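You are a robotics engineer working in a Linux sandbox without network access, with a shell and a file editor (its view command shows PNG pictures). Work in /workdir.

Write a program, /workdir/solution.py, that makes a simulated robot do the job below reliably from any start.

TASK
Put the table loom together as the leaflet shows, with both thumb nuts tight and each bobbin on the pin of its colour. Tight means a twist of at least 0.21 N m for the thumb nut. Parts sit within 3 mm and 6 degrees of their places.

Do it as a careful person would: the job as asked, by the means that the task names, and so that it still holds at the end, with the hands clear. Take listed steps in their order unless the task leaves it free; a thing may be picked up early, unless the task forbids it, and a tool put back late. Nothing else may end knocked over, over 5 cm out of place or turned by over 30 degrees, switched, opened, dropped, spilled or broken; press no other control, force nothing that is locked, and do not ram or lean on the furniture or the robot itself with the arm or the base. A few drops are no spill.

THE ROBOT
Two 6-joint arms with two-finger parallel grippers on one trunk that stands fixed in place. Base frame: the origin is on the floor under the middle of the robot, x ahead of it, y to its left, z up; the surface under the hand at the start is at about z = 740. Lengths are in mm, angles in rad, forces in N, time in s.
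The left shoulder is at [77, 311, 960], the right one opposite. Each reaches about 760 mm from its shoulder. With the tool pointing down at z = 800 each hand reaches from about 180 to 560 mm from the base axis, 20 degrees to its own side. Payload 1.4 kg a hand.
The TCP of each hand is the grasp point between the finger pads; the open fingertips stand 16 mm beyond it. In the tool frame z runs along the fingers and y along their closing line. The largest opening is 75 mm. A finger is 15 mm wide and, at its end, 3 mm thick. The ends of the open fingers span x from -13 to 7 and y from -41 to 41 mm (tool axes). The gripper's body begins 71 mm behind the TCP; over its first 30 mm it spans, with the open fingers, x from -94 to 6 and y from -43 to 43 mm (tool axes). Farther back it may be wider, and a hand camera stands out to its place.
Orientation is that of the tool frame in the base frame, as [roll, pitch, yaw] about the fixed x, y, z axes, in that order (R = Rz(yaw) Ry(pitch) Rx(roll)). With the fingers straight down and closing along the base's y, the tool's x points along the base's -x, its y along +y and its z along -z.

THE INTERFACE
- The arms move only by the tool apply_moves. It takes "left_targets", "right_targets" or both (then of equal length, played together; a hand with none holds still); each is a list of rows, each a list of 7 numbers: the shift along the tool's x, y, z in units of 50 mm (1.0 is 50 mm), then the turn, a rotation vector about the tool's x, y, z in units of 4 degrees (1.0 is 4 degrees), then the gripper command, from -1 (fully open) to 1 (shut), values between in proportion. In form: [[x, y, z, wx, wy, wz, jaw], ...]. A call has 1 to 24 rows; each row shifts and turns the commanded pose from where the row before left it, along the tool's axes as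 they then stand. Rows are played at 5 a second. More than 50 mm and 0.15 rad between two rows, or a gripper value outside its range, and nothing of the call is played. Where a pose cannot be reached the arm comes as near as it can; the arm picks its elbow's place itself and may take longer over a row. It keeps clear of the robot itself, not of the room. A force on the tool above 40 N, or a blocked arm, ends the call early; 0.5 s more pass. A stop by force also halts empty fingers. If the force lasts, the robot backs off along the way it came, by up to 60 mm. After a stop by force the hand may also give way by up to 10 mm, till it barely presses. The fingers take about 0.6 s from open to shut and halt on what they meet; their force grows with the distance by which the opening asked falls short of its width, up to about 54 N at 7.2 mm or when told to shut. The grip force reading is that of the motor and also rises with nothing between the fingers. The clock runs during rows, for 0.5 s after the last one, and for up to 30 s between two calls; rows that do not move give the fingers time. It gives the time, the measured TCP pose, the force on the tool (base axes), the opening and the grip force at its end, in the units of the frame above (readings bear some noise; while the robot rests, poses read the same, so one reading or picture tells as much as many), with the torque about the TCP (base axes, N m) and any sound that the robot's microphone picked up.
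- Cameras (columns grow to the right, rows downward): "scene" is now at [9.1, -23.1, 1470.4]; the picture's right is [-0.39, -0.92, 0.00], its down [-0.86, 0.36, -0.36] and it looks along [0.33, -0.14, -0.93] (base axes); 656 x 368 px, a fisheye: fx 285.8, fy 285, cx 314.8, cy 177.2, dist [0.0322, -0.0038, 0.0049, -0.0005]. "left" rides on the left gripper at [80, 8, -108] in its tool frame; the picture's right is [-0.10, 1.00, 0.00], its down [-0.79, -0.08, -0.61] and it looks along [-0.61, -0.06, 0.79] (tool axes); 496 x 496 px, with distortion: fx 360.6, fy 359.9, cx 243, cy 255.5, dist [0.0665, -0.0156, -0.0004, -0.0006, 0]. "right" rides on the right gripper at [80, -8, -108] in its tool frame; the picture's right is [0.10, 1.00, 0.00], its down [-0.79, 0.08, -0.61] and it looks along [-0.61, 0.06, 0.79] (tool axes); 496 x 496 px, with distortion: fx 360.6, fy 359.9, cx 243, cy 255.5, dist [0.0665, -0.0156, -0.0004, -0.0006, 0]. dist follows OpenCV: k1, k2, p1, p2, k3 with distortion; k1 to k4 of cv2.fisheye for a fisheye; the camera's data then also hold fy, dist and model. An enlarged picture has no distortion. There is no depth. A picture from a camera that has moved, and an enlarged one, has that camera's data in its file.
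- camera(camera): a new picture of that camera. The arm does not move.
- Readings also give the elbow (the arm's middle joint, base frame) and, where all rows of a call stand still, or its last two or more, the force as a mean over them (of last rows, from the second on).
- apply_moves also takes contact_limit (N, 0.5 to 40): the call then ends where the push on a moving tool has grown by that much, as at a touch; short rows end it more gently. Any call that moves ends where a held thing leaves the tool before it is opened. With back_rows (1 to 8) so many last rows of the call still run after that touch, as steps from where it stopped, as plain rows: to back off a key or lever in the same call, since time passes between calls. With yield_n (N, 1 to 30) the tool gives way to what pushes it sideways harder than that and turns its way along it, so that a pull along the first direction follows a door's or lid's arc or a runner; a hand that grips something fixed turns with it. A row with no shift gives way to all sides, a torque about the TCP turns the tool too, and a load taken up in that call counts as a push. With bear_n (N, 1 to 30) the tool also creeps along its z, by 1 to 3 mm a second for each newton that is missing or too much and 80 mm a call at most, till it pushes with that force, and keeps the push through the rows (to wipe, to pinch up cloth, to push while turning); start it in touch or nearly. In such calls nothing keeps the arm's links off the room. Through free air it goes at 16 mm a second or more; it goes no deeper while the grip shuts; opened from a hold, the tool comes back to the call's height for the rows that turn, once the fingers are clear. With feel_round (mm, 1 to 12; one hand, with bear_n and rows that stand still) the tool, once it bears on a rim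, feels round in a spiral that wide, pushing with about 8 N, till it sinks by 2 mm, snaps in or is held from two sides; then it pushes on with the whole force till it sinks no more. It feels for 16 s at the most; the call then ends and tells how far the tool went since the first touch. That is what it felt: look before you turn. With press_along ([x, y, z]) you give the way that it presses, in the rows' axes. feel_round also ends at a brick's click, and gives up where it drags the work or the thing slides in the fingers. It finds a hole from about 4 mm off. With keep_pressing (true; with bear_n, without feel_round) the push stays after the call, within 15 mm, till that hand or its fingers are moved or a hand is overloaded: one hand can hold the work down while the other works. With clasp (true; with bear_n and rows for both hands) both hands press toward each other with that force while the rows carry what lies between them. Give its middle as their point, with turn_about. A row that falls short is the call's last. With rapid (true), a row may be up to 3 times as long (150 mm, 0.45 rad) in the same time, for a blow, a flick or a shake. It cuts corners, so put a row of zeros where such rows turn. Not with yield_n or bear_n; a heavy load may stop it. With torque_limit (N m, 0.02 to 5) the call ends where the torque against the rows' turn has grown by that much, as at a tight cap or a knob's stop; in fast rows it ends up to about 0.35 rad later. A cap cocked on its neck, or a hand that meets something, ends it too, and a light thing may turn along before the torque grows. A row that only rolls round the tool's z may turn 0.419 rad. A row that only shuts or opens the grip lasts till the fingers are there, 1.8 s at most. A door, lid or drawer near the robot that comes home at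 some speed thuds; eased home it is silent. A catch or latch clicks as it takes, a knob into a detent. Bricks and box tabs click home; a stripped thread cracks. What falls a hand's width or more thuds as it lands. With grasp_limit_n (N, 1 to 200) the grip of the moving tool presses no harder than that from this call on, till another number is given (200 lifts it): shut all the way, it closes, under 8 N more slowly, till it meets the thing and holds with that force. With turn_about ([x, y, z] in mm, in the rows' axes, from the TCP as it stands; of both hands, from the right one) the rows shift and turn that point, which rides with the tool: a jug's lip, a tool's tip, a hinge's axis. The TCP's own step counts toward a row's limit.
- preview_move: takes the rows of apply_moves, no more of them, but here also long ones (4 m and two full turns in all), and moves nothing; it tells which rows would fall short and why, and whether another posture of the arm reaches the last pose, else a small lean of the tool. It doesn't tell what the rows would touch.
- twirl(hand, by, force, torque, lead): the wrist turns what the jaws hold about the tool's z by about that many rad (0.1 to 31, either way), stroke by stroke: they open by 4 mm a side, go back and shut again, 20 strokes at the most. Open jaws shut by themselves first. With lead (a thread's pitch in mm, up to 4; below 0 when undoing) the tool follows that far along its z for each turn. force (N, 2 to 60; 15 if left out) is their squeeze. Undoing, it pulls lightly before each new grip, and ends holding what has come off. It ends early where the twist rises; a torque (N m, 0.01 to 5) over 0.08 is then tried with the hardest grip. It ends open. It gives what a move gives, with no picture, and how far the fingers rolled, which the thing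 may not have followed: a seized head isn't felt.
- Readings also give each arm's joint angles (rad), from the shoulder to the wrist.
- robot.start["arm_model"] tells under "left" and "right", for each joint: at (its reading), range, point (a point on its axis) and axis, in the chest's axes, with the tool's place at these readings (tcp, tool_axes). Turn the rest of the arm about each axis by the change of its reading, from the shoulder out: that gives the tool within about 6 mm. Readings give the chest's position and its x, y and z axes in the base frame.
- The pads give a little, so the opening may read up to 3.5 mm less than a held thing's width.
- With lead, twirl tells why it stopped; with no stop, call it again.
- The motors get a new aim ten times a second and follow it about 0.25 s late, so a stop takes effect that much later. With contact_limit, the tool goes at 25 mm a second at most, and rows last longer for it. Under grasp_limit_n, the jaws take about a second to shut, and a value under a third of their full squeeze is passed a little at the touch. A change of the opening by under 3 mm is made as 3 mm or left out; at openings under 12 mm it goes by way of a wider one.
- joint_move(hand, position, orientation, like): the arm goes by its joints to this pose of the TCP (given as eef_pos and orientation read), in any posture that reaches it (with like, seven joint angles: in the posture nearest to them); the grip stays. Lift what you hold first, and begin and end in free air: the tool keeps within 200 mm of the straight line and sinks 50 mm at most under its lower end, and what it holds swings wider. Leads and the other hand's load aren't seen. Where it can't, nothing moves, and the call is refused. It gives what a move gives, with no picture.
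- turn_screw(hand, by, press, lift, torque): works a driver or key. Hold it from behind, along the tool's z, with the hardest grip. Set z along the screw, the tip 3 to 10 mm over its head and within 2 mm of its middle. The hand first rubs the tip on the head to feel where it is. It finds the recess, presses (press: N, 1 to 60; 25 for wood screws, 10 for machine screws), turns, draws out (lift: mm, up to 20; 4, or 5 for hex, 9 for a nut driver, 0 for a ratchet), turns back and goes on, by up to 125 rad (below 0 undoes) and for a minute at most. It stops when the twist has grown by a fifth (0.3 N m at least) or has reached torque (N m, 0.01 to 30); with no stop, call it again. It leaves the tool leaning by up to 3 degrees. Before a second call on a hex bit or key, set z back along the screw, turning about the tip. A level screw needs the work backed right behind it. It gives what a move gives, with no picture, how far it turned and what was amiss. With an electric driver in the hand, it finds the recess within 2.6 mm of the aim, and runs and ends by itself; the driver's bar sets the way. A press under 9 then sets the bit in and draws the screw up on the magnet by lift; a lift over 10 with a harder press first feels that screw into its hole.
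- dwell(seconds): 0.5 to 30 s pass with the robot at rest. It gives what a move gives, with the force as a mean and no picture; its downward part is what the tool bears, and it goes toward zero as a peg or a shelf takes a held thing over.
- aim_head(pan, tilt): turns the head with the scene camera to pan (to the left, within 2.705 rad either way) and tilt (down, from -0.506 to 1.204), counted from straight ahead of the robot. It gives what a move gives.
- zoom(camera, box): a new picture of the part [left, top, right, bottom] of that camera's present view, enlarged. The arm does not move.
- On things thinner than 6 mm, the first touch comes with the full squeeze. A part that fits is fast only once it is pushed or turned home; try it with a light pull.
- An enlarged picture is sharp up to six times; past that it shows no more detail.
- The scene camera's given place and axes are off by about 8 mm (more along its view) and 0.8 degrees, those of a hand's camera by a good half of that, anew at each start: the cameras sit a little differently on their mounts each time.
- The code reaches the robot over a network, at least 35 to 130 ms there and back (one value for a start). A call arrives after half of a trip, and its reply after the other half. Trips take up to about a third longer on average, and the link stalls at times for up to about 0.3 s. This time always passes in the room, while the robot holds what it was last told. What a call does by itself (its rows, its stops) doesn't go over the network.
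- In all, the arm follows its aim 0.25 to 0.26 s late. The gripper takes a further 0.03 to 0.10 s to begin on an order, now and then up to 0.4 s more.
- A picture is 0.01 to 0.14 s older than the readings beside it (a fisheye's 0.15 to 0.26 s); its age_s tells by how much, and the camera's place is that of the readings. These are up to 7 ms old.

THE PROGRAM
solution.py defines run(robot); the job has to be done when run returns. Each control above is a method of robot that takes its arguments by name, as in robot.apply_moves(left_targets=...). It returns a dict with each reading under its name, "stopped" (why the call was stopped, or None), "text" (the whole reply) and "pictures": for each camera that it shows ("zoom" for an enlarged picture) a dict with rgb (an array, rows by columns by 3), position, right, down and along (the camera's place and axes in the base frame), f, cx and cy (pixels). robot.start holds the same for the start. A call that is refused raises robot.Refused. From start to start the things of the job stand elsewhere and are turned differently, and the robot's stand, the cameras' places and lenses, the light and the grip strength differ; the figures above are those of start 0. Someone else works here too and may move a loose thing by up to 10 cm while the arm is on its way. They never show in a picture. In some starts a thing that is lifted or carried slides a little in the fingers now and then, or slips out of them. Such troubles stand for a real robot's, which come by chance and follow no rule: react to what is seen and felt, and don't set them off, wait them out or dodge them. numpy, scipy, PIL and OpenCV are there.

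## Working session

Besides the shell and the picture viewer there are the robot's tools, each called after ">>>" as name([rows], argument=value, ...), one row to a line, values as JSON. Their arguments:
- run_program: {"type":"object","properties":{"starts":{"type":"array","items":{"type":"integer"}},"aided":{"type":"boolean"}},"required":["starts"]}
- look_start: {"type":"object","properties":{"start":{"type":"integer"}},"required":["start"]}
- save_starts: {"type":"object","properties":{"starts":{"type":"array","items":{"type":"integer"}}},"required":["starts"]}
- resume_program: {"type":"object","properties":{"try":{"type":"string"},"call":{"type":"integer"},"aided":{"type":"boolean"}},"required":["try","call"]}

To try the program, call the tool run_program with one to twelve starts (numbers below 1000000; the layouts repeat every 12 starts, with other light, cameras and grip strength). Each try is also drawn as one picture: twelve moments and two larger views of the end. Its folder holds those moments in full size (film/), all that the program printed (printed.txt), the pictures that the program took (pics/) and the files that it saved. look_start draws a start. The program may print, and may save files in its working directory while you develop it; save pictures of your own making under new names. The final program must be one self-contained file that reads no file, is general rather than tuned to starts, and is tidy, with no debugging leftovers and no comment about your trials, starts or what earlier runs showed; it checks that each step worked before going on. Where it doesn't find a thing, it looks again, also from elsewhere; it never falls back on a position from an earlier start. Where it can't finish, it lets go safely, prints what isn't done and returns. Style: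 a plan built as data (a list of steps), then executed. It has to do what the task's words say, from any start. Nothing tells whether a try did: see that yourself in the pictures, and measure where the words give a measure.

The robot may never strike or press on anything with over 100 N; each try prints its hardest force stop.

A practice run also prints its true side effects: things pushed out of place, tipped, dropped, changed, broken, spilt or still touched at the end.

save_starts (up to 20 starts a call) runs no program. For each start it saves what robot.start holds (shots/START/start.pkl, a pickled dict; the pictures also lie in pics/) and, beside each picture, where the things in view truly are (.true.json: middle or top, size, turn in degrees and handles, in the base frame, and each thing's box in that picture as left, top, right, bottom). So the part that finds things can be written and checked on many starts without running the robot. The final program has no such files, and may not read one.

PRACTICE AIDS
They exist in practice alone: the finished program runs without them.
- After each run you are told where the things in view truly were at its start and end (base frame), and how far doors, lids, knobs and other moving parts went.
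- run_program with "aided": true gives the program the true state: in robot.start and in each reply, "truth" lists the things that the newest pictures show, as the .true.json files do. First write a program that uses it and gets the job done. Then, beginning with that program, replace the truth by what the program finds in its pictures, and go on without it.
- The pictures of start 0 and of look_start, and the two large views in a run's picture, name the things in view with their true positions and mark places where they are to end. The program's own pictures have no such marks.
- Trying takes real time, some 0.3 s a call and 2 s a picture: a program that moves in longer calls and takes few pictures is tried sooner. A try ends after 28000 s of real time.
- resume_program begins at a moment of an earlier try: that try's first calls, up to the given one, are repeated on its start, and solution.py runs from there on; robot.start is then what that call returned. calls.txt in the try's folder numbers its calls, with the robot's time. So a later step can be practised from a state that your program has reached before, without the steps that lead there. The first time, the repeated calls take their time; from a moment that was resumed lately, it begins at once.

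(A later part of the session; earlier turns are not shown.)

```bash
cd /workdir; sed -n 960,1480p solution.py
```

```text
    def room(self, q):
        """How far the joints are from their ends."""
        return np.minimum(q - self.limits[:, 0], self.limits[:, 1] - q).min(-1)

    def within(self, q):
        """Joint angles kept off their ends, and the elbow off its straight place."""
        low = self.limits[:, 0] + 0.02
        low[2] = self.zero[2] + 0.27
        return np.clip(q, low, self.limits[:, 1] - 0.02)


class Calibration:
    """Where the tool truly is at given joint readings: a Kalman filter on the arm's errors, fed by pictures."""
    OFFSETS, SAG, BASE, TOOL, DRIFT, SLACK = np.split(np.arange(33), [6, 9, 15, 21, 27])
    USUAL = np.r_[[0] * 6, 0.0075, 0.004, 0.011, 0, 0, 0, 0, -0.8 * DEG, 0, [0] * 12, -0.002, [0] * 5]
    SPREAD = np.r_[[0.007] * 3, 0.05, 0.03, 0.05, [0.003] * 3, [30] * 3, 0.25 * DEG, 0.4 * DEG, 0.25 * DEG, [0.6] * 3,
                   [0.3 * DEG] * 3, [0.8] * 3, [0.15 * DEG] * 3, 0.0015, [0.0007] * 5]

    def __init__(self, link):
        self.link = link
        self.state, self.cov = self.USUAL.copy(), np.diag(self.SPREAD ** 2)
        self.sense = np.zeros(6)    # the way that each joint last went, from -1 to 1
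        # The readings are nearly right with the arm straight ahead and the fingers down.
        ahead = pose((400, link.points[0][1], 900), DOWN)
        tool, slopes = self.predict(link.inverse(ahead[None])[0][0])
        gain = self.cov @ slopes[:3].T @ np.linalg.inv(slopes[:3] @ self.cov @ slopes[:3].T + 4 * np.eye(3))
        self.state += gain @ gap(tool, ahead)[:3]
        self.cov = self.first_cov = self.cov - gain @ slopes[:3] @ self.cov

    def predict(self, q):
        """The tool's true pose, and how it moves with the errors (the first six: with the joints)."""
        x = self.state
        tool, points, axes = self.link.forward(q)
        masses = np.array([points[2], points[3], apply(tool, (-44, 0, -120))])
        load = np.array([-np.cross(masses[i - 1:] - points[i], EZ).sum(0) @ axes[i] for i in (1, 2, 3)])
        load /= (900, 550, 190)
        true = q + x[self.OFFSETS] + x[self.SLACK] * self.sense + np.r_[0, x[self.SAG] * load, 0, 0]
        tool, points, axes = self.link.forward(true)
        at, frame, none = tool[:3, 3], tool[:3, :3], np.zeros((3, 3))
        joints = np.vstack([np.cross(axes, at - points).T, axes.T])
        shifts = np.hstack([np.block([[np.eye(3), -skew(at - points[0])], [none, np.eye(3)]]),
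                            np.block([[frame, none], [none, frame]]), np.eye(6)])
        return (nudge(tool, shifts @ x[np.r_[self.BASE, self.TOOL, self.DRIFT]]),
                np.hstack([joints, joints[:, 1:4] * load, shifts, joints * self.sense]))

    def inverse(self, tools):
        """For many true tool poses: joint readings, reach to spare, room to the joints' ends, and the arm's balls.

        Reach and room have to suffice both for the arm as it is and for the arm as it is read.
        """
        x, link = self.state, self.link
        true, spare, balls = link.inverse(tools)
        base = shifted(turned(np.eye(4), link.points[0], x[self.BASE][3:]), x[self.BASE][:3])
        q = link.inverse(inv(base) @ tools @ inv(nudge(np.eye(4), x[self.TOOL])))[0] - x[self.OFFSETS]
        return q, np.minimum(spare, link.spare(q)), np.minimum(link.room(true), link.room(q)), balls

    def aim(self, goal):
        """The joint readings at which the tool truly has a pose, or comes nearest to it."""
        q = self.link.within(self.inverse(goal[None])[0][0])
        scale = np.r_[1, 1, 1, 60, 60, 60]
        for _ in range(8):
            tool, slopes = self.predict(q)
            miss, slopes = gap(tool, goal) * scale, slopes[:, :6] * scale[:, None]
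            if np.abs(miss).max() < 0.02:
                break
            free = np.ones(6, bool)
            for _ in range(2):
                step = np.linalg.solve((slopes * free).T @ (slopes * free) + 5 * np.eye(6), (slopes * free).T @ miss)
                free &= np.abs(self.link.within(q + step) - q) > 0.5 * np.abs(step) - 1e-9
            q = self.link.within(q + step.clip(-0.2, 0.2))
        return q

    def moved(self, change):
        """What holds only for one place fades as the joints move."""
        keep = np.ones(len(self.state))
        keep[self.DRIFT] = 0.95 * np.exp(-np.linalg.norm(change) / 0.8)
        self.state *= keep
        self.cov = self.cov * np.outer(keep, keep) + np.diag((1 - keep ** 2) * self.SPREAD ** 2)

    def forget(self):
        """Trust what was learnt no more than what was known at first."""
        self.cov = self.first_cov

    def unsettle(self, cov):
        """Allow for an error that holds only for this place."""
        self.cov = self.cov.copy()
        self.cov[np.ix_(self.DRIFT, self.DRIFT)] += cov

    def doubt(self, q):
        slopes = self.predict(q)[1]
        return slopes @ self.cov @ slopes.T + spread(0.1, 0.03)

    def learn(self, q, seen, cov):
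        """Take over a pose and its covariance that a fit has made of the predicted ones."""
        tool, slopes = self.predict(q)
        gain = self.cov @ slopes.T @ np.linalg.inv(self.doubt(q))
        self.cov = self.cov - gain @ (self.doubt(q) - cov) @ gain.T
        self.state = self.state + gain @ gap(tool, seen)


# ---------------------------------------------------------------------------
# Ways to hold each kind of part
# ---------------------------------------------------------------------------

PAD_MIDDLE = np.array([-2.0, 0.0, 5.0])
PAD_POINTS = np.array([(x, 0, z) for z in np.arange(14.0, -10, -2.5) for x in np.arange(5, 0.83 * z - 18, -2.5)])
FINGER_POINTS = finger_points()


def tools_apply(tools, points):
    """Points of the tool, for each of many tool poses."""
    return points @ tools[:, :3, :3].transpose(0, 2, 1) + tools[:, None, :3, 3]


def spins(count, axis=EZ):
    return [pose(r=rot(axis * a)) for a in np.arange(count) * 2 * np.pi / count]


class Kind:
    """A kind of part: its shape and weight, the turns that leave it alike, and its grips as tool poses in its frame.

    Each pinch is a turn (degrees) that takes y to its closing line, a width, and places for the pads' middle,
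    with a price for each.
    """

    def __init__(self, shape, weight, alike, pinches):
        self.shape, self.weight, self.alike = SHAPES[shape], weight, np.array(alike)
        grips, widths, prices = [], [], []
        for (turn, width, places), lean in itertools.product(pinches, np.arange(-90, 91, 7.5) * DEG):
            turn = rot(np.multiply(turn, DEG))
            frame = turn @ rot(-EY * lean) @ DOWN
            for x, z, price in places:
                grips.append(pose(turn @ (x, 0, z) - frame @ PAD_MIDDLE, frame))
                widths.append(width)
                prices.append(price)
        grips, widths = np.array(grips), np.array(widths, float)
        across = grips[:, None, :3, 1] * widths[:, None, None] / 2
        pads, fingers = tools_apply(grips, PAD_POINTS), tools_apply(grips, FINGER_POINTS[::2] * (1, 0, 1))
        palm = palm_balls(0)
        touch = np.min([(self.distance(pads + side * (across - unit(across))) < 0).sum(1) for side in (-1, 1)], 0)
        room = np.min([self.distance(fingers + side * (across + 2 * unit(across))).min(1) for side in (-1, 1)], 0)
        keep = (touch >= 8) & (room > 0.3) & ((self.distance(tools_apply(grips, palm[:, :3])) - palm[:, 3]).min(1) > 6)
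        self.grips, self.widths, self.prices = grips[keep], widths[keep], (prices + 14 / np.maximum(touch, 1))[keep]
        spans = (np.linspace(a, b, 2 + int((b - a) // 14)) for a, b in zip(self.shape.low, self.shape.high))
        grid = np.array(list(itertools.product(*spans)))
        self.points = np.vstack([grid[self.shape.distance(grid) < 5], self.shape.corners[::5]])

    def distance(self, points):
        return self.shape.distance(points.reshape(-1, 3)).reshape(points.shape[:-1])


def places(xs, zs, price=0.0, per_mm=0.0):
    return [(x, z, price + per_mm * abs(x)) for x in xs for z in zs]


def kinds():
    square = (0, 0, 0)
    barrel = places((-45, -20, 0, 20), (0, 4), per_mm=0.015)
    plank = (places((-38, -20, 0, 20), (66, 74), per_mm=0.015) + places((-76, -60), (52,), per_mm=0.02)
             + places((-77,), (70,), per_mm=0.02))
    return {
        'side': Kind('side', 1.45, spins(2), [(square, 16, plank)]),
        'heddle': Kind('heddle', 0.55, spins(2), [(square, 10, places((-52, -40, -20, 0), (109,), per_mm=0.01)
                                                   + places((-55,), (80, 95), 0.8))]),
        'roller': Kind('roller', 0.7, [a @ b for a in spins(2) for b in spins(45, EX)],
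                       [(square, 32.6, barrel), (square, 23.4, places((-94, -91, 91, 94), (0, 2.5, 5), 1.0))]),
        ('roller', 'red'): Kind('roller', 0.7, spins(2), [((roll, 0, 0), 32.6, barrel) for roll in range(-40, 41, 10)]),
        'rail': Kind('rail', 0.22, spins(2),
                     [(square, 18, places((-76, -60, -45, -22, 0), (12, 13.5, 15), per_mm=0.015))]),
        'nut': Kind('nut', 0.1, spins(72),
                    [(square, 28.4, places((0,), (15, 16.5)) + places((-3, -6), (15,), per_mm=0.1)),
                     ((180, 0, 0), 28.4, places((0,), (-3.5, -7), 2.0))]),
        'bobbin': Kind('bobbin', 0.15, spins(36), [(square, 27.5, places((0,), (26, 33)))]),
        'comb': Kind('comb', 0.15, spins(2), [(square, 12, places((-13, 0), (28,)))]
                     + [((0, 0, bearing), 19, places((0,), (66, 76), 0.6)) for bearing in range(0, 180, 15)])}


KINDS = kinds()


def way_out(tools):
    """The steepest way by which open fingers slip off what is between them."""
    closing = tools[..., :3, 1]
    return unit(EZ - closing[..., 2:] * closing)


def clearance(balls, things, limit=40.0):
    """The least distance from the table and from things, for each row of balls (centre and radius)."""
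    centres, radii = balls[..., :3].reshape(-1, 3), balls[..., 3].ravel()
    least = np.minimum(centres[:, 2] - TABLE_Z - radii, limit)
    for thing in things:
        own = apply(inv(thing.world), centres)
        near = np.maximum(thing.shape.low - own, own - thing.shape.high).max(1) - radii < least
        if near.any():
            least[near] = np.minimum(least[near], thing.shape.distance(own[near]) - radii[near])
    return least.reshape(balls.shape[:-1]).min(-1)


# ---------------------------------------------------------------------------
# One arm: moving its true pose, by rows of apply_moves
# ---------------------------------------------------------------------------

OPEN, FULL_GRIP = 75.0, 200


def camera_pose(picture):
    axes = np.array([picture['right'], picture['down'], picture['along']]).T
    return pose(picture['position'], Rotation.from_matrix(axes).as_matrix())


def between(a, b, step, turn):
    """Poses on the straight way from a to b, without a."""
    way = gap(a, b)
    count = max(1, int(np.ceil(max(np.linalg.norm(way[:3]) / step, np.linalg.norm(way[3:]) / turn))))
    return [nudge(a, way * i / count) for i in range(1, count + 1)]


class Arm:
    STIFFNESS = np.array([80, 80, 80, 10, 10, 10]) * 1000.0             # N mm for each rad that a joint gives
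    FRICTION = np.array([0.002, 0.007, 0.005, 0.005, 0.003, 0.003])     # how far each joint trails its command
    RUN_IN = np.array([0.009, 0.012, 0.012, 0.015, 0.012, 0.012])       # the way that it needs to trail steadily

    def __init__(self, robot, name):
        self.robot, self.name = robot, name
        self.side = 1 if name == 'left' else -1
        start = robot.start
        self.link = Linkage(start['arm_model'][name], pose(start['chest position'], np.array(start['chest axes']).T))
        self.calibration = Calibration(self.link)
        self.hand = Node(name, np.eye(4), palm_shape(), margin=2)
        self.fingers = [Node('finger', np.eye(4), finger_shape(side), self.hand, margin=1.3) for side in (-1, 1)]
        self.limbs = [Node('limb', np.eye(4), limb_shape(length), margin=5) for length in self.link.lengths]
        self.q = self.held = self.stopped = self.goal = None
        self.parked, self.squeeze = False, FULL_GRIP
        self.failures = []      # the goals at which the present step has gone wrong
        self.read(start)
        self.command, self.aim, self.opening = self.reading, self.q, self.width
        self.bias, self.trail = np.zeros(6), np.zeros(6)
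        self.lens = start['pictures'][name]
        self.camera = Node('camera', inv(self.reading) @ camera_pose(self.lens), parent=self.hand)

    @property
    def body(self):
        return [self.hand, *self.fingers, *self.limbs]

    def read(self, reply):
        self.reading = pose(reply[self.name + '_eef_pos'],
                            Rotation.from_euler('xyz', reply[self.name + '_orientation']).as_matrix())
        q = np.array(reply[self.name + '_joint angles'])[JOINTS]
        if self.q is not None:
            self.calibration.moved(q - self.q)
        short = (line for line in reply.get('text', '').splitlines() if 'out of reach' in line)
        self.q, self.width, self.stopped = q, reply[self.name + '_width'], reply.get('stopped') or next(short, None)
        self.force, self.torque = np.array(reply[self.name + '_force']), np.array(reply[self.name + '_torque'])
        self.hand.local = self.calibration.predict(q)[0]
        for finger, side in zip(self.fingers, (-1, 1)):
            finger.local = pose((0, side * self.width / 2, 0))
        joints = self.link.forward(q)[1]
        for limb, a, b in zip(self.limbs, joints[1:], joints[2:]):
            along, across = unit(b - a), unit(np.cross(b - a, b - joints[0] + EZ))
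            limb.local = pose(a, np.array([along, across, np.cross(along, across)]).T)

    @property
    def aimed(self):
        """The true pose that the arm was last sent to."""
        return self.calibration.predict(self.aim)[0]

    def sighting(self, eye, sight, roll=0.0):
        """The tool's pose at which its camera looks from a place along a direction."""
        across = unit(np.cross(EZ, sight))
        axes = np.array([np.cross(across, sight), across, sight]).T @ rot(EZ * roll) @ rot(EY * 25 * DEG)
        return pose(eye - axes @ self.camera.local[:3, 3], axes)

    def give(self, q, push):
        """How far the joints give under the held part's weight and a push (force, and torque about the TCP)."""
        tool, points, axes = self.link.forward(q)
        torques = np.cross(axes, tool[:3, 3] - points) @ push[:3] + axes @ push[3:]
        if self.held:
            centre = apply(tool @ self.held.local, self.held.shape.middle)
            torques += np.cross(axes, centre - points)[:, 2] * self.held.kind.weight
        return torques / self.STIFFNESS

    def play(self, path, opening=None, pushes=0.0, steady=False, squeeze=FULL_GRIP):
        """Go through joint angles, with one opening and push for all or one for each. False if the arm was stopped.

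        The commands lead each joint by its friction; with steady, that lead stays as it is.
        """
        openings = np.broadcast_to(self.opening if opening is None else opening, len(path)).clip(0, OPEN)
        targets, last = [], self.command
        for q, width, push in zip(path, openings, np.broadcast_to(pushes, (len(path), 6))):
            for sense in () if steady else (self.trail, self.calibration.sense):
                sense[:] = np.clip(sense + (q - self.aim) / 0.002, -1, 1)
            target = nudge(self.link.forward(q + self.trail * self.FRICTION + self.give(q, push))[0], self.bias)
            target = target if distance(last, target) > 0.2 else last
            targets += [(m, width) for m in between(last, target, 49, 0.148)]
            last, self.aim = target, q
        self.opening, self.parked = openings[-1], False
        options = {} if squeeze == self.squeeze == FULL_GRIP else {'grasp_limit_n': squeeze}
        self.squeeze = squeeze
        for first in range(0, len(targets), 24):
            rows, passed = [], []
            for target, width in targets[first:first + 24]:
                step = inv(self.command) @ target
                rows.append([*(step[:3, 3] / 50), *(rotvec(step[:3, :3]) / (4 * DEG)), 1 - 2 * width / OPEN])
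                passed += between(self.command, target, 1, 0.004)
                self.command = target
            self.read(self.robot.apply_moves(**{self.name + '_targets': np.round(rows, 7).tolist()}, **options))
            if self.stopped:
                self.command, self.aim = min(passed, key=lambda m: distance(m, self.reading)), self.q
                if 'measured' in self.stopped or 'out of reach' in self.stopped:
                    self.command, self.bias = self.reading, np.zeros(6)
                return False
        return True

    def take_up_lag(self, most=13.0, share=1.0):
        """From here on, lead the commands by what the tool now falls short. False if that is too much for free air."""
        lag = gap(self.link.forward(self.q)[0], self.link.forward(self.aim)[0])
        if extent(lag) > most or extent(self.bias + lag) > 25:
            self.aim = self.q
            return False
        self.bias, self.aim = self.bias + share * lag, self.aim + share * (self.q - self.aim)
        return True

    def drop_lead(self):
        """In free air: end the lead, and count the commands from the readings if the two have drifted apart."""
        usual = self.link.forward(self.q + self.trail * self.FRICTION)[0]
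        self.bias = np.zeros(6)
        if distance(usual, self.command) > 6:
            self.command = usual

    def relax(self, openings):
        """Stay where the arm is without pushing, while the fingers go through some openings."""
        self.trail[:] = 0
        return self.play([self.q] * len(openings), openings, steady=True)

    def line(self, *goals, step=25.0, turn=0.1):
        """Joint angles along straight ways through true poses."""
        ends = (self.aimed, *goals)
        return [self.calibration.aim(m) for a, b in zip(ends, ends[1:]) for m in between(a, b, step, turn)]

    def descent(self, goal, up, top, bottom=0.0):
        """Joint angles straight down to a pose, each joint coming from one side so that it trails steadily."""
        aim = self.calibration.aim
        side = np.sign(aim(shifted(goal, 10 * up)) - aim(goal) - 0.002 * self.trail + 1e-9)
        shares = np.linspace(1, 0, 4 + int((top - bottom) // 14)) ** 1.4
        path = np.array([aim(shifted(goal, up * (bottom + (top - bottom) * share))) for share in shares])
        extra = side * np.maximum(self.RUN_IN - side * (path[0] - path[2]), 0)
        path[:2] += np.outer((1, 0.4), extra)
        return [path[0], *path, path[-1]]

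    def balls(self, tools, widths, slack=0.0):
        """For many tool poses: reach to spare, room to the joints' ends, and balls that cover hand and arm."""
        _, spare, room, arm = self.calibration.inverse(tools)
        reach = np.broadcast_to(widths, len(tools))[:, None] / 2 + slack * (FINGER_POINTS[:, 1] > 0)
        fingers = [tools_apply(tools, (FINGER_POINTS + reach[..., None] * EY) * (1, side, 1)) for side in (-1, 1)]
        palm = palm_balls(self.side)
        centres = np.concatenate([*fingers, tools_apply(tools, palm[:, :3]), arm[..., :3]], 1)
        radii = np.r_[np.zeros(len(FINGER_POINTS) * 2), palm[:, 3] + 3, arm[0, :, 3] + 3]
        return spare, room, np.concatenate([centres, np.broadcast_to(radii[:, None], (*centres.shape[:2], 1))], 2)

    def clearances(self, tools, width, things):
        """For many tool poses: how far the hand, the arm and what they hold are from things."""
        balls = self.balls(tools, width)[2]
        if self.held:
            carried = tools_apply(tools @ self.held.local, self.held.kind.points)
            balls = np.concatenate([balls, np.pad(carried, ((0, 0), (0, 0), (0, 1)))], 1)
        return clearance(balls, things)

    def free_height(self, goal, up, width, things, least):
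        """How far over a pose the hand and what it holds are well clear of everything."""
        heights = np.arange(least, 160.0, 4)
        free = self.clearances(np.array([shifted(goal, h * up) for h in heights]), width, things) > 11
        return heights[free.argmax()]

    def prices(self, tools, widths, slack, things, rise):
        """How awkward each tool pose is to work at and to rise from; infinite where it cannot be done."""
        higher, leaving = tools.copy(), tools.copy()
        higher[:, 2, 3] += rise
        leaving[:, :3, 3] += 16 * way_out(tools)
        spare, room = np.min([self.calibration.inverse(t)[1:3] for t in (tools, higher)], 0)
        clear = np.where((spare > 7) & (room > 0.07) & (np.abs(tools[:, 2, 1]) < 0.8) & (tools[:, 2, 2] < 0.2), 8.0, 0)
        for poses in (tools, leaving):
            able = np.flatnonzero(clear > 0.4)
            for some in np.array_split(able, 1 + len(able) // 300) if len(able) else ():
                balls = self.balls(poses[some], widths[some], slack)[2]
                clear[some] = np.minimum(clear[some], clearance(balls, things, 8.0))
        price = sum(most * np.exp(-np.maximum(margin, 0) / scale)
                    for most, margin, scale in ((4, spare, 14), (3, room, 0.12), (3, clear, 1.5)))
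        misses = (((tools - goal)[:, :3] * (2.5, 2.5, 2.5, 0.025)) ** 2 for goal in self.failures)
        repeats = np.maximum(sum(np.exp(-miss.sum((1, 2))) for miss in misses) - 1, 0)
        return np.where(clear > 0.4, price + 0.6 * (1 + tools[:, 2, 2]) + 4 * repeats, np.inf)

    def lifted(self, tool, level):
        """A pose raised to a level, and drawn toward the shoulder where that is out of reach."""
        tool = raised(tool, max(0, level - tool[2, 3]))
        back = unit((self.link.points[0] - tool[:3, 3]) * (1, 1, 0))
        for _ in range(40):
            if self.calibration.inverse(tool[None])[1][0] > 9:
                break
            tool = shifted(tool, 4 * back)
        return tool

    def route(self, goal, things, width):
        """Joint angles that go up, over and down to a true pose, as low as is safe; None if there is no way."""
        start, best = self.aimed, (8.0, None)
        room = min(0.03, self.calibration.inverse(start[None])[2][0] - 0.03)
        for level in np.arange(min(start[2, 3], goal[2, 3]), 1100, 12):
            ups = [self.lifted(m, level) for m in (start, goal)]
            a, b = self.calibration.inverse(np.array(ups))[0]
            count = 1 + int(max(np.linalg.norm(gap(*ups)[:3]) / 15, np.abs(a - b).max() / 0.05))
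            tools = np.array([self.link.forward(q)[0] for q in np.linspace(a, b, count + 1)])
            down = np.array(between(ups[1], goal, 12, 0.1))
            clear = min(self.clearances(tools, width, things).min(), self.clearances(down, width, things).min() + 8)
            if self.calibration.inverse(tools)[2].min() > room and clear > best[0] + 1:
                best = (clear, ups)
                if clear > 24:
                    break
        if best[1] is None:
            return None
        up, over = best[1]
        a, b = self.calibration.aim(up), self.calibration.aim(over)
        count = 1 + int(max(np.linalg.norm(gap(up, over)[:3]) / 38, np.abs(a - b).max() / 0.11,
                            np.linalg.norm(gap(up, over)[3:]) / 0.13))
        down = [self.calibration.aim(m) for m in between(over, goal, 22, 0.1)]
        return self.line(up, step=35) + [a] + list(np.linspace(a, b, count + 1)[1:]) + [b] + down


# ---------------------------------------------------------------------------
# The bench: where everything is, kept up by pictures
# ---------------------------------------------------------------------------

RESTING = spread((0.6, 0.6, 0.2), (0.15, 0.15, 0.5))
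ROLLING = spread((1.5, 1.5, 0.2), (0.15, 0.15, 1.0))
HELD = spread((1.0, 0.3, 1.0), (0.7, 1.5, 0.7))
SLID = spread((7.0, 0.5, 7.0), (1.0, 7.0, 1.0))
FIRM, SHAKEN = spread(0, 0), spread(3.5, 0.7)


class Setback(Exception):
    """Something did not go as meant; the step is begun again from what is then seen."""


def at_rest(thing):
    """The doubt about the pose of a thing that has been left alone."""
    return ROLLING if thing.name == 'roller' else RESTING


def fisheye_pixel(picture, point):
    c = apply(inv(camera_pose(picture)), point)
    angle = np.arctan2(np.hypot(*c[:2]), c[2])
    bent = angle * (1 + np.dot(picture['dist'][:4], angle ** np.array([2, 4, 6, 8])))
    return (picture['cx'], picture['cy']) + bent * unit(c[:2]) * (picture['f'], picture['fy'])


class Bench:
    def __init__(self, robot):
        self.robot = robot
        self.arms = [Arm(robot, name) for name in ('left', 'right')]
        self.things, self.fences, self.lost = [], [Thing('trunk', np.eye(4))], []
        self.missed, self.doubted = set(), set()
        self.board = self.fisheye = None
        self.neck = Node('neck', np.eye(4))
        self.head = Node('head', np.eye(4), parent=self.neck, cov=spread(8, 0.8))
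        self.pins = {}

    def other(self, arm):
        return self.arms[arm is self.arms[0]]

    def blockers(self):
        return self.things + [node for arm in self.arms for node in arm.body]

    def obstacles(self, *but):
        return [thing for thing in self.things if thing not in but] + self.fences

    def lose(self, thing):
        """A thing is no longer where it was thought to be."""
        self.things.remove(thing)
        self.lost.append(thing)

    def turn_head(self, pan=0.0, tilt=0.95):
        self.robot.aim_head(pan=pan, tilt=tilt)
        self.fisheye = self.robot.camera(camera='scene')['pictures']['scene']
        self.neck.local = camera_pose(self.fisheye)

    def zoom(self, camera, lens, middle, half):
        size = np.array(lens['rgb'].shape[1::-1])
        u, v = np.clip(middle, half, size - half).round().astype(int).tolist()
        return self.robot.zoom(camera=camera, box=[u - half, v - half, u + half, v + half])['pictures']['zoom']

    def glance(self, point):
        """The data of an enlarged picture by the head's camera, round a point."""
        return self.zoom('scene', self.fisheye, fisheye_pixel(self.fisheye, point), 58)

    def panorama(self):
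        """One sharp picture of the table before the robot, put together from enlarged ones of the head's camera."""
        f = 5.2 * self.fisheye['f']
        corners = apply(inv(self.neck.local), list(itertools.product(*WORKPLACE, (TABLE_Z, TABLE_Z + 60))))
        corners = f * corners[:, :2] / corners[:, 2:]
        centre, size = -corners.min(0), np.ptp(corners, axis=0).astype(int)
        total, weights = np.zeros((size[1], size[0], 3), np.float32), np.zeros((size[1], size[0], 1), np.float32)
        for x, y in itertools.product((625, 345), (-480, -165, 165, 480)):
            data = self.glance((x, y * (x + 900) / 1525, TABLE_Z))
            scale, rgb = f / data['f'], np.float32(data['rgb'])
            warp = np.c_[scale * np.eye(2), centre - scale * np.array([data['cx'], data['cy']])]
            ramps = [np.minimum(np.arange(n), np.arange(n)[::-1]) ** 4.0 for n in rgb.shape[:2]]
            weight = cv2.warpAffine(np.float32(np.outer(*ramps)), warp, tuple(size))[..., None]
            total += weight * cv2.warpAffine(rgb, warp, tuple(size), flags=cv2.INTER_CUBIC)
            weights += weight
        rgb = np.uint8((total / np.maximum(weights, 1e-6)).clip(0, 255))
        return Picture(dict(rgb=rgb, f=f, cx=centre[0], cy=centre[1]), self.head)

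    def shoot(self, arm, point=None, span=150.0):
        """A picture by a hand's camera: all that it sees, or enlarged round a point."""
        size = np.array(arm.lens['rgb'].shape[1::-1])
        middle, half = size / 2, int(size.min()) // 2
        if point is not None:
            c = apply(inv(arm.camera.world), point)
            middle = (arm.lens['cx'], arm.lens['cy']) + arm.lens['f'] * c[:2] / max(c[2], 1)
            half = min(half, int(arm.lens['f'] * span / np.linalg.norm(c)))
        return Picture(self.zoom(arm.name, arm.lens, middle, half), arm.camera)

    def find_mount(self, arm):
```

```bash
cd /workdir; sed -n 1480,1930p solution.py
```

```text
    def find_mount(self, arm):
        """Measure where a hand's camera sits, from its own fingers."""
        arm.camera.cov = spread(3.5, 0.5)
        fit = Fit([self.shoot(arm)], arm.fingers, [arm.camera], arm.fingers).run()
        return fit.support(*arm.fingers)[0] > 0.6

    def look(self, arm, focus=None, doubts=(), watched=False):
        """Fit the hand, and a part that it holds or is near, to new pictures. False if they do not fit.

        Where they do not fit well, the part is sought within each further doubt, and the hand more widely.
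        """
        arms, pictures = [arm], [self.shoot(arm)]
        if watched:
            pictures.append(Picture(self.glance(focus.middle), self.head))
        if watched and self.other(arm).parked:
            arms.append(self.other(arm))
            pictures.append(self.shoot(arms[1], focus.middle - 25 * EZ))
        rest = [thing for thing in self.things if thing is not focus and any(p.shows(thing) for p in pictures)]
        for thing in rest:
            thing.local = thing.anchor
        for each in arms:
            each.hand.cov = each.calibration.doubt(each.q)
        lead = [arm.hand, focus] if focus else [arm.hand]
        free = lead + [each.hand for each in arms[1:]] + [self.head] + rest
        doubts, tried = doubts or [focus and focus.cov], []
        for shake, doubt in [(FIRM, doubt) for doubt in doubts] + [(SHAKEN, doubts[0])]:
            covs = [arm.hand.cov + shake, doubt][:len(lead)] + [node.cov for node in free[len(lead):]]
            fit = Fit(pictures, lead[1:] + rest, free, self.blockers(), block_diag(*covs), rest).run(lead=len(lead))
            grades = [fit.grade(arm.hand, [p for p in fit.probes if p.picture is pictures[0] and p.node is not focus])]
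            grades += [fit.grade(focus, [p for p in fit.probes if p.node is focus])] if focus else []
            good = fit.support(focus)[0] > 0.55 if focus else fit.support(*rest)[0] > 0.45
            tried.append((good, sum(grades) - 0.05 * len(tried), shake, fit, [node.local for node in free]))
            fit.place(fit.prior)
            if good and min(grades) > 0.5:
                break
        good, _, shake, fit, locals_ = max(tried, key=lambda each: each[:2])
        if good:
            head = self.head.local
            fit.place(locals_)
            self.head.local = head
            arm.calibration.unsettle(shake)
            for each in arms:
                each.calibration.learn(each.q, each.hand.local, fit.cov_of(each.hand))
            self.missed = {thing for thing in rest if fit.support(thing)[0] < 0.25 and fit.support(thing)[1] > 20}
        if focus:
            focus.anchor = focus.local
        return good


# ---------------------------------------------------------------------------
# Surveying the table, with both hands standing aside
# ---------------------------------------------------------------------------

class Surveyor:
    FOUND, ASTRAY, STEADY = spread((4, 4, 1), (0.3, 0.3, 3)), spread(7, 9), spread(1, 0.1)
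    BOARD = spread((0.3, 0.3, 0.01), (0.01, 0.01, 0.1))

    def __init__(self, bench):
        self.bench = bench

    def count(self, name):
        return sum(thing.name == name for thing in self.bench.things)

    def missing(self):
        return [name for name, count in STOCK.items() if self.count(name) < count]

    def overlaps(self, part):
        points = apply(part.world, part.shape.corners * 0.6 + part.shape.middle * 0.4)
        points = np.linspace(points, part.middle, 4).reshape(-1, 3)
        return clearance(np.pad(points, ((0, 0), (0, 1))), self.bench.obstacles(part)) < -1.5

    def guesses(self, view, name, rolls):
        """Things of a name that a picture seems to show, with their support, the best first."""
        found = []
        for roll in rolls:
            for place in scan(view, name, roll, self.bench.things, 8):
                thing = Thing(name, place, self.FOUND)
                fit = Fit([view.cut(thing, 40)], [thing], [thing], self.bench.blockers()).run(count=2)
                share, count = fit.support(thing)
                found.append((share * count / (count + 3), thing))
        return sorted(found, key=lambda pair: -pair[0])

    def find_board(self, view):
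        """Find the board anywhere; returns the covariance of its pose and the head's."""
        bench = self.bench
        tried, head = [], bench.head.local
        for place in scan(view, 'board', 0, [], 3):
            board = Thing('board', place, spread((30, 30, 0.1), (0.02, 0.02, 3)))
            fit = Fit([view.cut(board, 40)], [board], [board, bench.head], bench.blockers()).run(lead=2)
            tried.append((fit.support(board)[0], board.local, bench.head.local, fit.posterior))
            bench.head.local = head
        support, place, head, cov = max(tried, key=lambda each: each[0])
        if support < (0.4 if bench.board else 0.7):
            raise Setback('the board is not seen')
        bench.head.local = head
        bench.board = bench.board or Thing('board', place, self.BOARD)
        bench.board.put(place, None)
        bench.things.append(bench.board)
        return cov

    def find_head_mount(self, cov):
        """Measure where the head's camera sits, and with it the board's place, by turning the head both ways."""
        bench, board = self.bench, self.bench.board
        for pan in (0.4, -0.4):
            bench.turn_head(pan, 0.55)
            picture = Picture(bench.glance(board.middle), bench.head)
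            fit = Fit([picture], [board], [board, bench.head], bench.blockers(), cov).run(lead=2)
            if fit.support(board)[0] > 0.6:
                cov = fit.posterior
            else:
                fit.place(fit.prior)
        bench.turn_head()
        bench.head.cov, board.anchor = self.STEADY, board.local

    def find_trays(self, view):
        trays = [Thing('tray', place, RESTING) for place in find_trays(view)]
        self.bench.things = [thing for thing in self.bench.things if thing.name != 'tray'] + trays

    def settle(self, view):
        """Fit the head's camera and all things to a picture; returns those that it does not show at their places."""
        bench = self.bench
        fit = Fit([view], bench.things, [bench.head] + bench.things, bench.blockers())
        fit.refine()
        return [thing for thing in bench.things
                if fit.support(thing)[1] > 8 and fit.support(thing)[0] < (0.45 if thing.step else 0.58)]

    def take_stock(self, view):
        """Find everything for the first time, standing as it was laid out."""
        bench = self.bench
        Fit([view.cut(bench.board, 40)], [bench.board], [bench.head], bench.blockers()).run()
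        self.find_trays(view)
        bench.fences.append(Thing('leaflet', bench.board.local))
        for y in PIN_YS:
            disc = Thing('disc', flat(PIN_X, y, BOARD_TOP), parent=bench.board)
            bench.pins[f'{colour_of(view, disc, bench.blockers())} pin'] = disc
        for name, count in STOCK.items():
            for support, part in self.guesses(view, name, [0]):
                if support > 0.66 and self.count(name) < count and not self.overlaps(part):
                    bench.things.append(part)
                    part.colour = colour_of(view, part, bench.blockers())
        self.settle(view)
        for thing in bench.things:
            thing.anchor, thing.cov = thing.local, self.BOARD if thing is bench.board else at_rest(thing)

    def check_stock(self, view):
        """Give up the things that are no longer where they were."""
        bench = self.bench
        for thing in bench.things:
            thing.local = thing.anchor
        gone = self.settle(view)
        if bench.board in gone:
            bench.things.remove(bench.board)
            try:
                self.find_board(view)
            except Setback:
                bench.things.append(bench.board)
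                raise
            gone = self.settle(view)
        self.find_trays(view)
        for part in bench.things[:]:
            if part.name in STOCK and (part in gone or part in bench.doubted):
                bench.lose(part)
        bench.doubted.clear()

    def examine(self, view, part):
        """Measure a part's whole pose with all three cameras; returns its support."""
        bench = self.bench
        pictures = [view.cut(part, 50)] + [bench.shoot(arm, part.middle, part.shape.radius + 45) for arm in bench.arms]
        part.cov = self.ASTRAY
        fit = Fit(pictures, [part], [part], bench.blockers()).run(count=5)
        share, count = fit.support(part)
        colours = (colour_of(picture, part, bench.blockers() + [part]) for picture in pictures)
        part.colour = next(filter(None, colours), part.colour)
        return 0.0 if self.overlaps(part) else share * count / (count + 6)

    def admit(self, part):
        """Take a part that is found again into the stock. If it has not moved, it keeps its role."""
        bench = self.bench
        part.cov = spread(1, 1)
        lost = [old for old in bench.lost if old.name == part.name]
        old = min(lost, key=lambda each: np.linalg.norm(each.middle - part.middle), default=None)
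        if old:
            bench.lost.remove(old)
        if old and old.step and np.linalg.norm(old.middle - part.middle) < 5:
            part = old
        else:
            part.local = grounded(part, bench.things)
        part.attach(part.parent)
        bench.things.append(part)

    def candidates(self, views, name):
        """Sets of guesses at a part of a name: where one was, turned or not, and then lying anywhere in each view."""
        yield [Thing(name, turned(old.world, old.middle, EZ * yaw * DEG)) for old in self.bench.lost if old.name == name
               for yaw in range(0, 1 if old.step else max(1, LIES[name][0]), 45)]
        for view in views:
            guesses = [pair for pair in self.guesses(view, name, LIES[name]) if not self.overlaps(pair[1])]
            yield [part for support, part in guesses[:4] if support > max(0.35, guesses[0][0] - 0.2)]

    def seek(self, views, name):
        """Find one more part of a name. False if there is none."""
        tried = [(0.48, None)]
        for parts in self.candidates(views, name):
            tried += [(self.examine(views[0], part), part) for part in parts]
            support, part = max(tried, key=lambda pair: pair[0])
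            if support > 0.62:
                break
        if part:
            self.admit(part)
        return bool(part)

    def survey(self):
        """Bring all poses up to date; returns the names of the parts that are not found."""
        bench = self.bench
        if not bench.board:
            self.find_head_mount(self.find_board(bench.panorama()))
        views = [bench.panorama()]
        (self.check_stock if bench.pins else self.take_stock)(views[0])
        for arm in bench.arms:
            if not bench.look(arm):
                arm.calibration.forget()
                if not bench.look(arm):
                    raise Setback(f"the {arm.name} hand's camera does not find the table")
        if self.missing():
            views += [bench.shoot(arm) for arm in bench.arms]
        for name in self.missing():
            while name in self.missing() and self.seek(views, name):
                pass
        return self.missing()


# ---------------------------------------------------------------------------
# Picking and placing
# ---------------------------------------------------------------------------

class Seat:
    """Where a part is to sit: on what (None: the table), and how deep it goes in.

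    A tight mouth is given by its half sizes; slant is how far the way down to it leans to the robot's left.
    """

    def __init__(self, base, local, depth=0.0, mouth=None, slant=0.0):
        self.base, self.local, self.depth, self.mouth, self.slant = base, local, depth, mouth, slant
        self.up = EZ + slant * EY

    @property
    def world(self):
        return self.local if self.base is None else self.base.world @ self.local

    def alike(self, turn):
        return Seat(self.base, self.local @ turn, self.depth, self.mouth, self.slant)

    def holds(self, part):
        offs = (gap(self.world @ turn, part.world) for turn in part.kind.alike)
        return any(np.linalg.norm(off[:3]) < 2.8 and np.linalg.norm(off[3:]) < 7 * DEG for off in offs)


class Leg:
    """One carrying of a part: the arm, the grip's number, the part's alike turn for it, and the seat."""

    def __init__(self, price, arm, grip, turn, seat):
        self.price, self.arm, self.grip, self.turn, self.seat = price, arm, grip, turn, seat


class Builder:
    PICK_SLACK, PLACE_SLACK = 6.0, 2.5
    REGRIP_PRICE = 1.5
    TRUSTED = 2.7       # the doubt about a hand's place that is left to the looks on the way
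    SPOTS = ((380, 0), (330, 100), (330, -100), (290, 0), (300, 200), (300, -200))    # free table, to put things down
    POSTS = ((335, 455, 1060), (235, 480, 1090))                                      # where the cameras stand aside
    # Into a tight mouth: shift along, across and up; share of the tilt along and across; yaw; force along, across, down.
    DIP = [(-2, -2, 5, 1, 1, 0, 0, 0, 0), (-2, -2, 1.5, 1, 1, 0, 0, 0, 0), (-2, -2, -1.5, 1, 1, 0, 0, 0, 0.3),
           (-2, -2, -2, 1, 1, 0, 0, 0, 1.2), (0.5, -2, -2, 1, 1, 0, 1.2, 0, 1.2), (2.5, -2, -2, 1, 1, 0, 2.5, 0, 1.2),
           (2.5, -2, -2, 0.6, 1, 0, 2.5, 0, 1.2), (2, -2, -2, 0, 1, 0, 2.5, 0, 1.2), (2, 0.5, -2, 0, 1, 0, 2, 1.2, 1.2),
           (2, 2.5, -2, 0, 1, 0.7, 2, 2.5, 1.2), (2, 2.5, -3, 0, 0.8, -0.7, 2, 2.5, 1.5),
           (1.5, 2, -4, 0, 0.45, 0.5, 1.5, 2, 2), (1, 1, -6, 0, 0.1, -0.5, 1, 1.2, 2), (0, 0, -10, 0, 0, 0, 0, 0, 2.5),
           (0, 0, -14, 0, 0, 0, 0, 0, 3), (0, 0, -14, 0, 0, 0, 0, 0, 3)]

    def __init__(self, bench):
        self.bench = bench
        self.excused, self.stand = set(), 0

    # -- choosing --

    def table(self, arm, part, where, slack, rise):
        """The prices of an arm's grips on a part at a pose, by alike turn and grip."""
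        kind = part.kind
        aside = Node('hand', self.post(self.bench.other(arm)), arm.hand.shape)
        tools = where @ kind.alike[:, None] @ kind.grips[None]
        return arm.prices(tools.reshape(-1, 4, 4), np.tile(kind.widths, len(kind.alike)), slack,
                          self.bench.obstacles(part) + [aside], rise).reshape(len(kind.alike), -1)

    def rate(self, arm, part, where, slack, rise):
        """For each grip of a part at a pose: the price of its easiest alike turn, and that turn."""
        prices = self.table(arm, part, where, slack, rise)
        return prices.min(0), part.kind.alike[prices.argmin(0)]

    def rates(self, part, where, slack, rise):
        return [self.rate(arm, part, where, slack, rise) for arm in self.bench.arms]

    def best_leg(self, part, picks, puts, seat):
        legs = []
        for arm, (pick, turns), (put, ends) in zip(self.bench.arms, picks, puts):
            prices = pick + put + part.kind.prices
            i = prices.argmin()
            legs.append(Leg(prices[i], arm, i, turns[i], seat.alike(ends[i])))
        return min(legs, key=lambda leg: leg.price)

    def free_spot(self, part):
        """A place on the table with room for a part."""
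        corners = [apply(thing.world, np.linspace(thing.shape.corners, thing.shape.middle, 5).reshape(-1, 3))
                   for thing in self.bench.things if thing is not part and thing.name in STOCK]
        room = [min((np.linalg.norm(each[:, :2] - spot, axis=1).min() for each in corners), default=np.inf)
                for spot in self.SPOTS]
        return np.r_[self.SPOTS[np.minimum(room, part.shape.radius + 25).argmax()], TABLE_Z]

    def stages(self, part, rolls):
        """Seats on the table at which a part can be gripped anew."""
        spot = self.free_spot(part)
        return [Seat(None, flat(*spot, yaw * DEG) @ resting(part.shape, roll))
                for roll in rolls for yaw in range(0, max(1, LIES[part.name][roll]), 30)]

    def next_leg(self, part, seat):
        """The first leg of the easiest way to a seat: straight there, or by places to grip anew."""
        picks = self.rates(part, part.world, self.PICK_SLACK, 35)
        puts = self.rates(part, seat.world, self.PLACE_SLACK, seat.depth + 22)
        best = self.best_leg(part, picks, puts, seat)
        regrip = self.REGRIP_PRICE * (4 if part.name == 'roller' else 1)
        for rolls, enough in (([0], 2 * regrip + 2), (LIES[part.name], 30)):
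            stages = self.stages(part, rolls) if best.price > enough else []
            rates = [self.rates(part, stage.world, self.PICK_SLACK, 35) for stage in stages]
            onward = [self.best_leg(part, rate, puts, seat).price for rate in rates]
            for stage, rate, price in zip(stages, rates, onward):
                further = min(self.best_leg(part, rate, to, seat).price + regrip + then for to, then in zip(rates, onward))
                leg = self.best_leg(part, picks, rate, stage)
                leg.price += regrip + min(price, further)
                best = min(best, leg, key=lambda each: each.price)
        if not np.isfinite(best.price):
            raise Setback(f'no grip brings the {part.name} to its place')
        return best

    # -- moving --

    def go(self, arm, path, opening=None, **options):
        if not arm.play(path, opening, **options):
            raise Setback(arm.stopped)

    def around(self, arm):
        return self.bench.obstacles(arm.held) + self.bench.other(arm).body

    def way(self, arm, goal, width):
        path = arm.route(goal, self.around(arm), max(arm.width, width))
        if path is None:
            raise Setback('there is no free way')
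        return path

    def descend(self, arm, goal, up, top, bottom=0.0, share=1.0):
        self.go(arm, arm.descent(goal, up, top, bottom))
        if not arm.take_up_lag(share=share):
            raise Setback('something is in the way')

    def arrive(self, arm, goal, up, least, opening=None):
        """Go over a pose, as low as is well clear of everything; returns that height."""
        arm.goal, width = goal, opening or arm.width
        height = arm.free_height(goal, up, width, self.around(arm), least)
        self.go(arm, self.way(arm, shifted(goal, up * (height + 18)), width), opening)
        self.descend(arm, goal, up, height + 18, height)
        return height

    def post(self, arm):
        """Where a hand stands aside, with its camera on the loom."""
        target = (self.bench.board.at if self.bench.board else np.array([560, 0, TABLE_Z])) + (15, 0, 60)
        x, y, z = self.POSTS[self.stand % len(self.POSTS)]
        eye = np.array([x, 0.3 * target[1] + arm.side * y, z])
        return arm.sighting(eye, rot(EZ * arm.side * 14 * DEG) @ unit(target - eye))

    def park(self, arm):
        """Send a hand to its post; False if it stands there already."""
        if arm.parked and distance(arm.hand.local, self.post(arm)) < 60:
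            return False
        path = self.way(arm, self.post(arm), OPEN)
        self.go(arm, path, np.where(np.arange(len(path)) < len(path) // 2, arm.opening, OPEN))
        arm.drop_lead()
        arm.parked, arm.goal = True, None
        return True

    def calibrate(self, arm):
        """Look at the board from the postures in which the hand's true pose is in doubt."""
        bench, calibration = self.bench, arm.calibration
        eyes = np.array(list(itertools.product((340, 450, 560), (-40, 90, 220), (980, 1060)))) * (1, arm.side, 1)
        eyes = eyes + EY * bench.board.at[1]
        tools = np.array([arm.sighting(eye, unit(bench.board.at - eye), roll * DEG)
                          for eye in eyes for roll in range(0, 360, 45)])
        postures, spare, room, _ = calibration.inverse(tools)
        able = (spare > 15) & (room > 0.15) & (arm.clearances(tools, OPEN, self.around(arm)) > 39)
        for _ in range(4):
            doubts = [np.trace(calibration.doubt(q)[:3, :3]) if each else 0 for q, each in zip(postures, able)]
            if max(doubts) < self.TRUSTED ** 2:
                break
            able[np.argmax(doubts)] = False
            self.go(arm, self.way(arm, tools[np.argmax(doubts)], OPEN), OPEN)
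            bench.look(arm)
        if self.park(arm):
            bench.look(arm)

    def set_watch(self, arm):
        """Have the other hand watch an arm's work."""
        if self.park(self.bench.other(arm)):
            self.bench.look(self.bench.other(arm))

    def withdraw(self, arm, part=None):
        """Open the fingers a little, if they are shut, and rise from what is between them."""
        here, opening = arm.hand.local, arm.opening
        if opening == 0 or arm.stopped:
            opening = min(OPEN, arm.width + 2 * self.slack(arm, here, arm.width, part, 8))
        arm.relax([opening if arm.stopped else arm.opening] * 2 + [opening] * 3)
        height = arm.free_height(here, way_out(here), opening, self.around(arm), 24)
        self.go(arm, arm.line(shifted(here, way_out(here) * (height + 6)), step=10))

    def set_down(self, arm):
        """Put the held part on free table, in the way of lying that is nearest to how it is held."""
        part = arm.held
        seats = [stage.alike(turn) for stage in self.stages(part, LIES[part.name]) for turn in part.kind.alike]
        as_held = shifted(arm.hand.local, self.free_spot(part) - part.middle)
        tools = np.array([seat.world @ inv(part.local) for seat in seats] + [as_held])
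        turning = np.arccos(np.clip(tools[:, 2, :3] @ as_held[2, :3], -1, 1))
        prices = arm.prices(tools, np.full(len(tools), arm.width), 3.0, self.around(arm), 30) + 12 * turning
        tool = tools[prices.argmin()] if np.isfinite(prices.min()) else as_held

        def touching():
            balls = arm.balls(tool[None], arm.width)[2][0]
            lowest = min(apply(tool @ part.local, part.shape.corners)[:, 2].min(), (balls[:, 2] - balls[:, 3]).min())
            return raised(tool, TABLE_Z - lowest)

        height = self.arrive(arm, touching(), EZ, 14)
        self.bench.look(arm, part, [SLID], watched=True)
        arm.play(arm.descent(touching(), EZ, height))
        arm.held = None
        part.attach(None)

    def stand_back(self):
        """Empty both hands safely and send them to their posts."""
        for arm in self.bench.arms:
            part = arm.held
            if part and arm.width < 6:
                arm.held = None
                part.attach(None)
                self.bench.lose(part)
            elif part:
                self.set_down(arm)
            near = arm.clearances(arm.hand.local[None], arm.width, self.bench.obstacles())[0] < 11
            if near or arm.opening == 0 or arm.stopped:
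```

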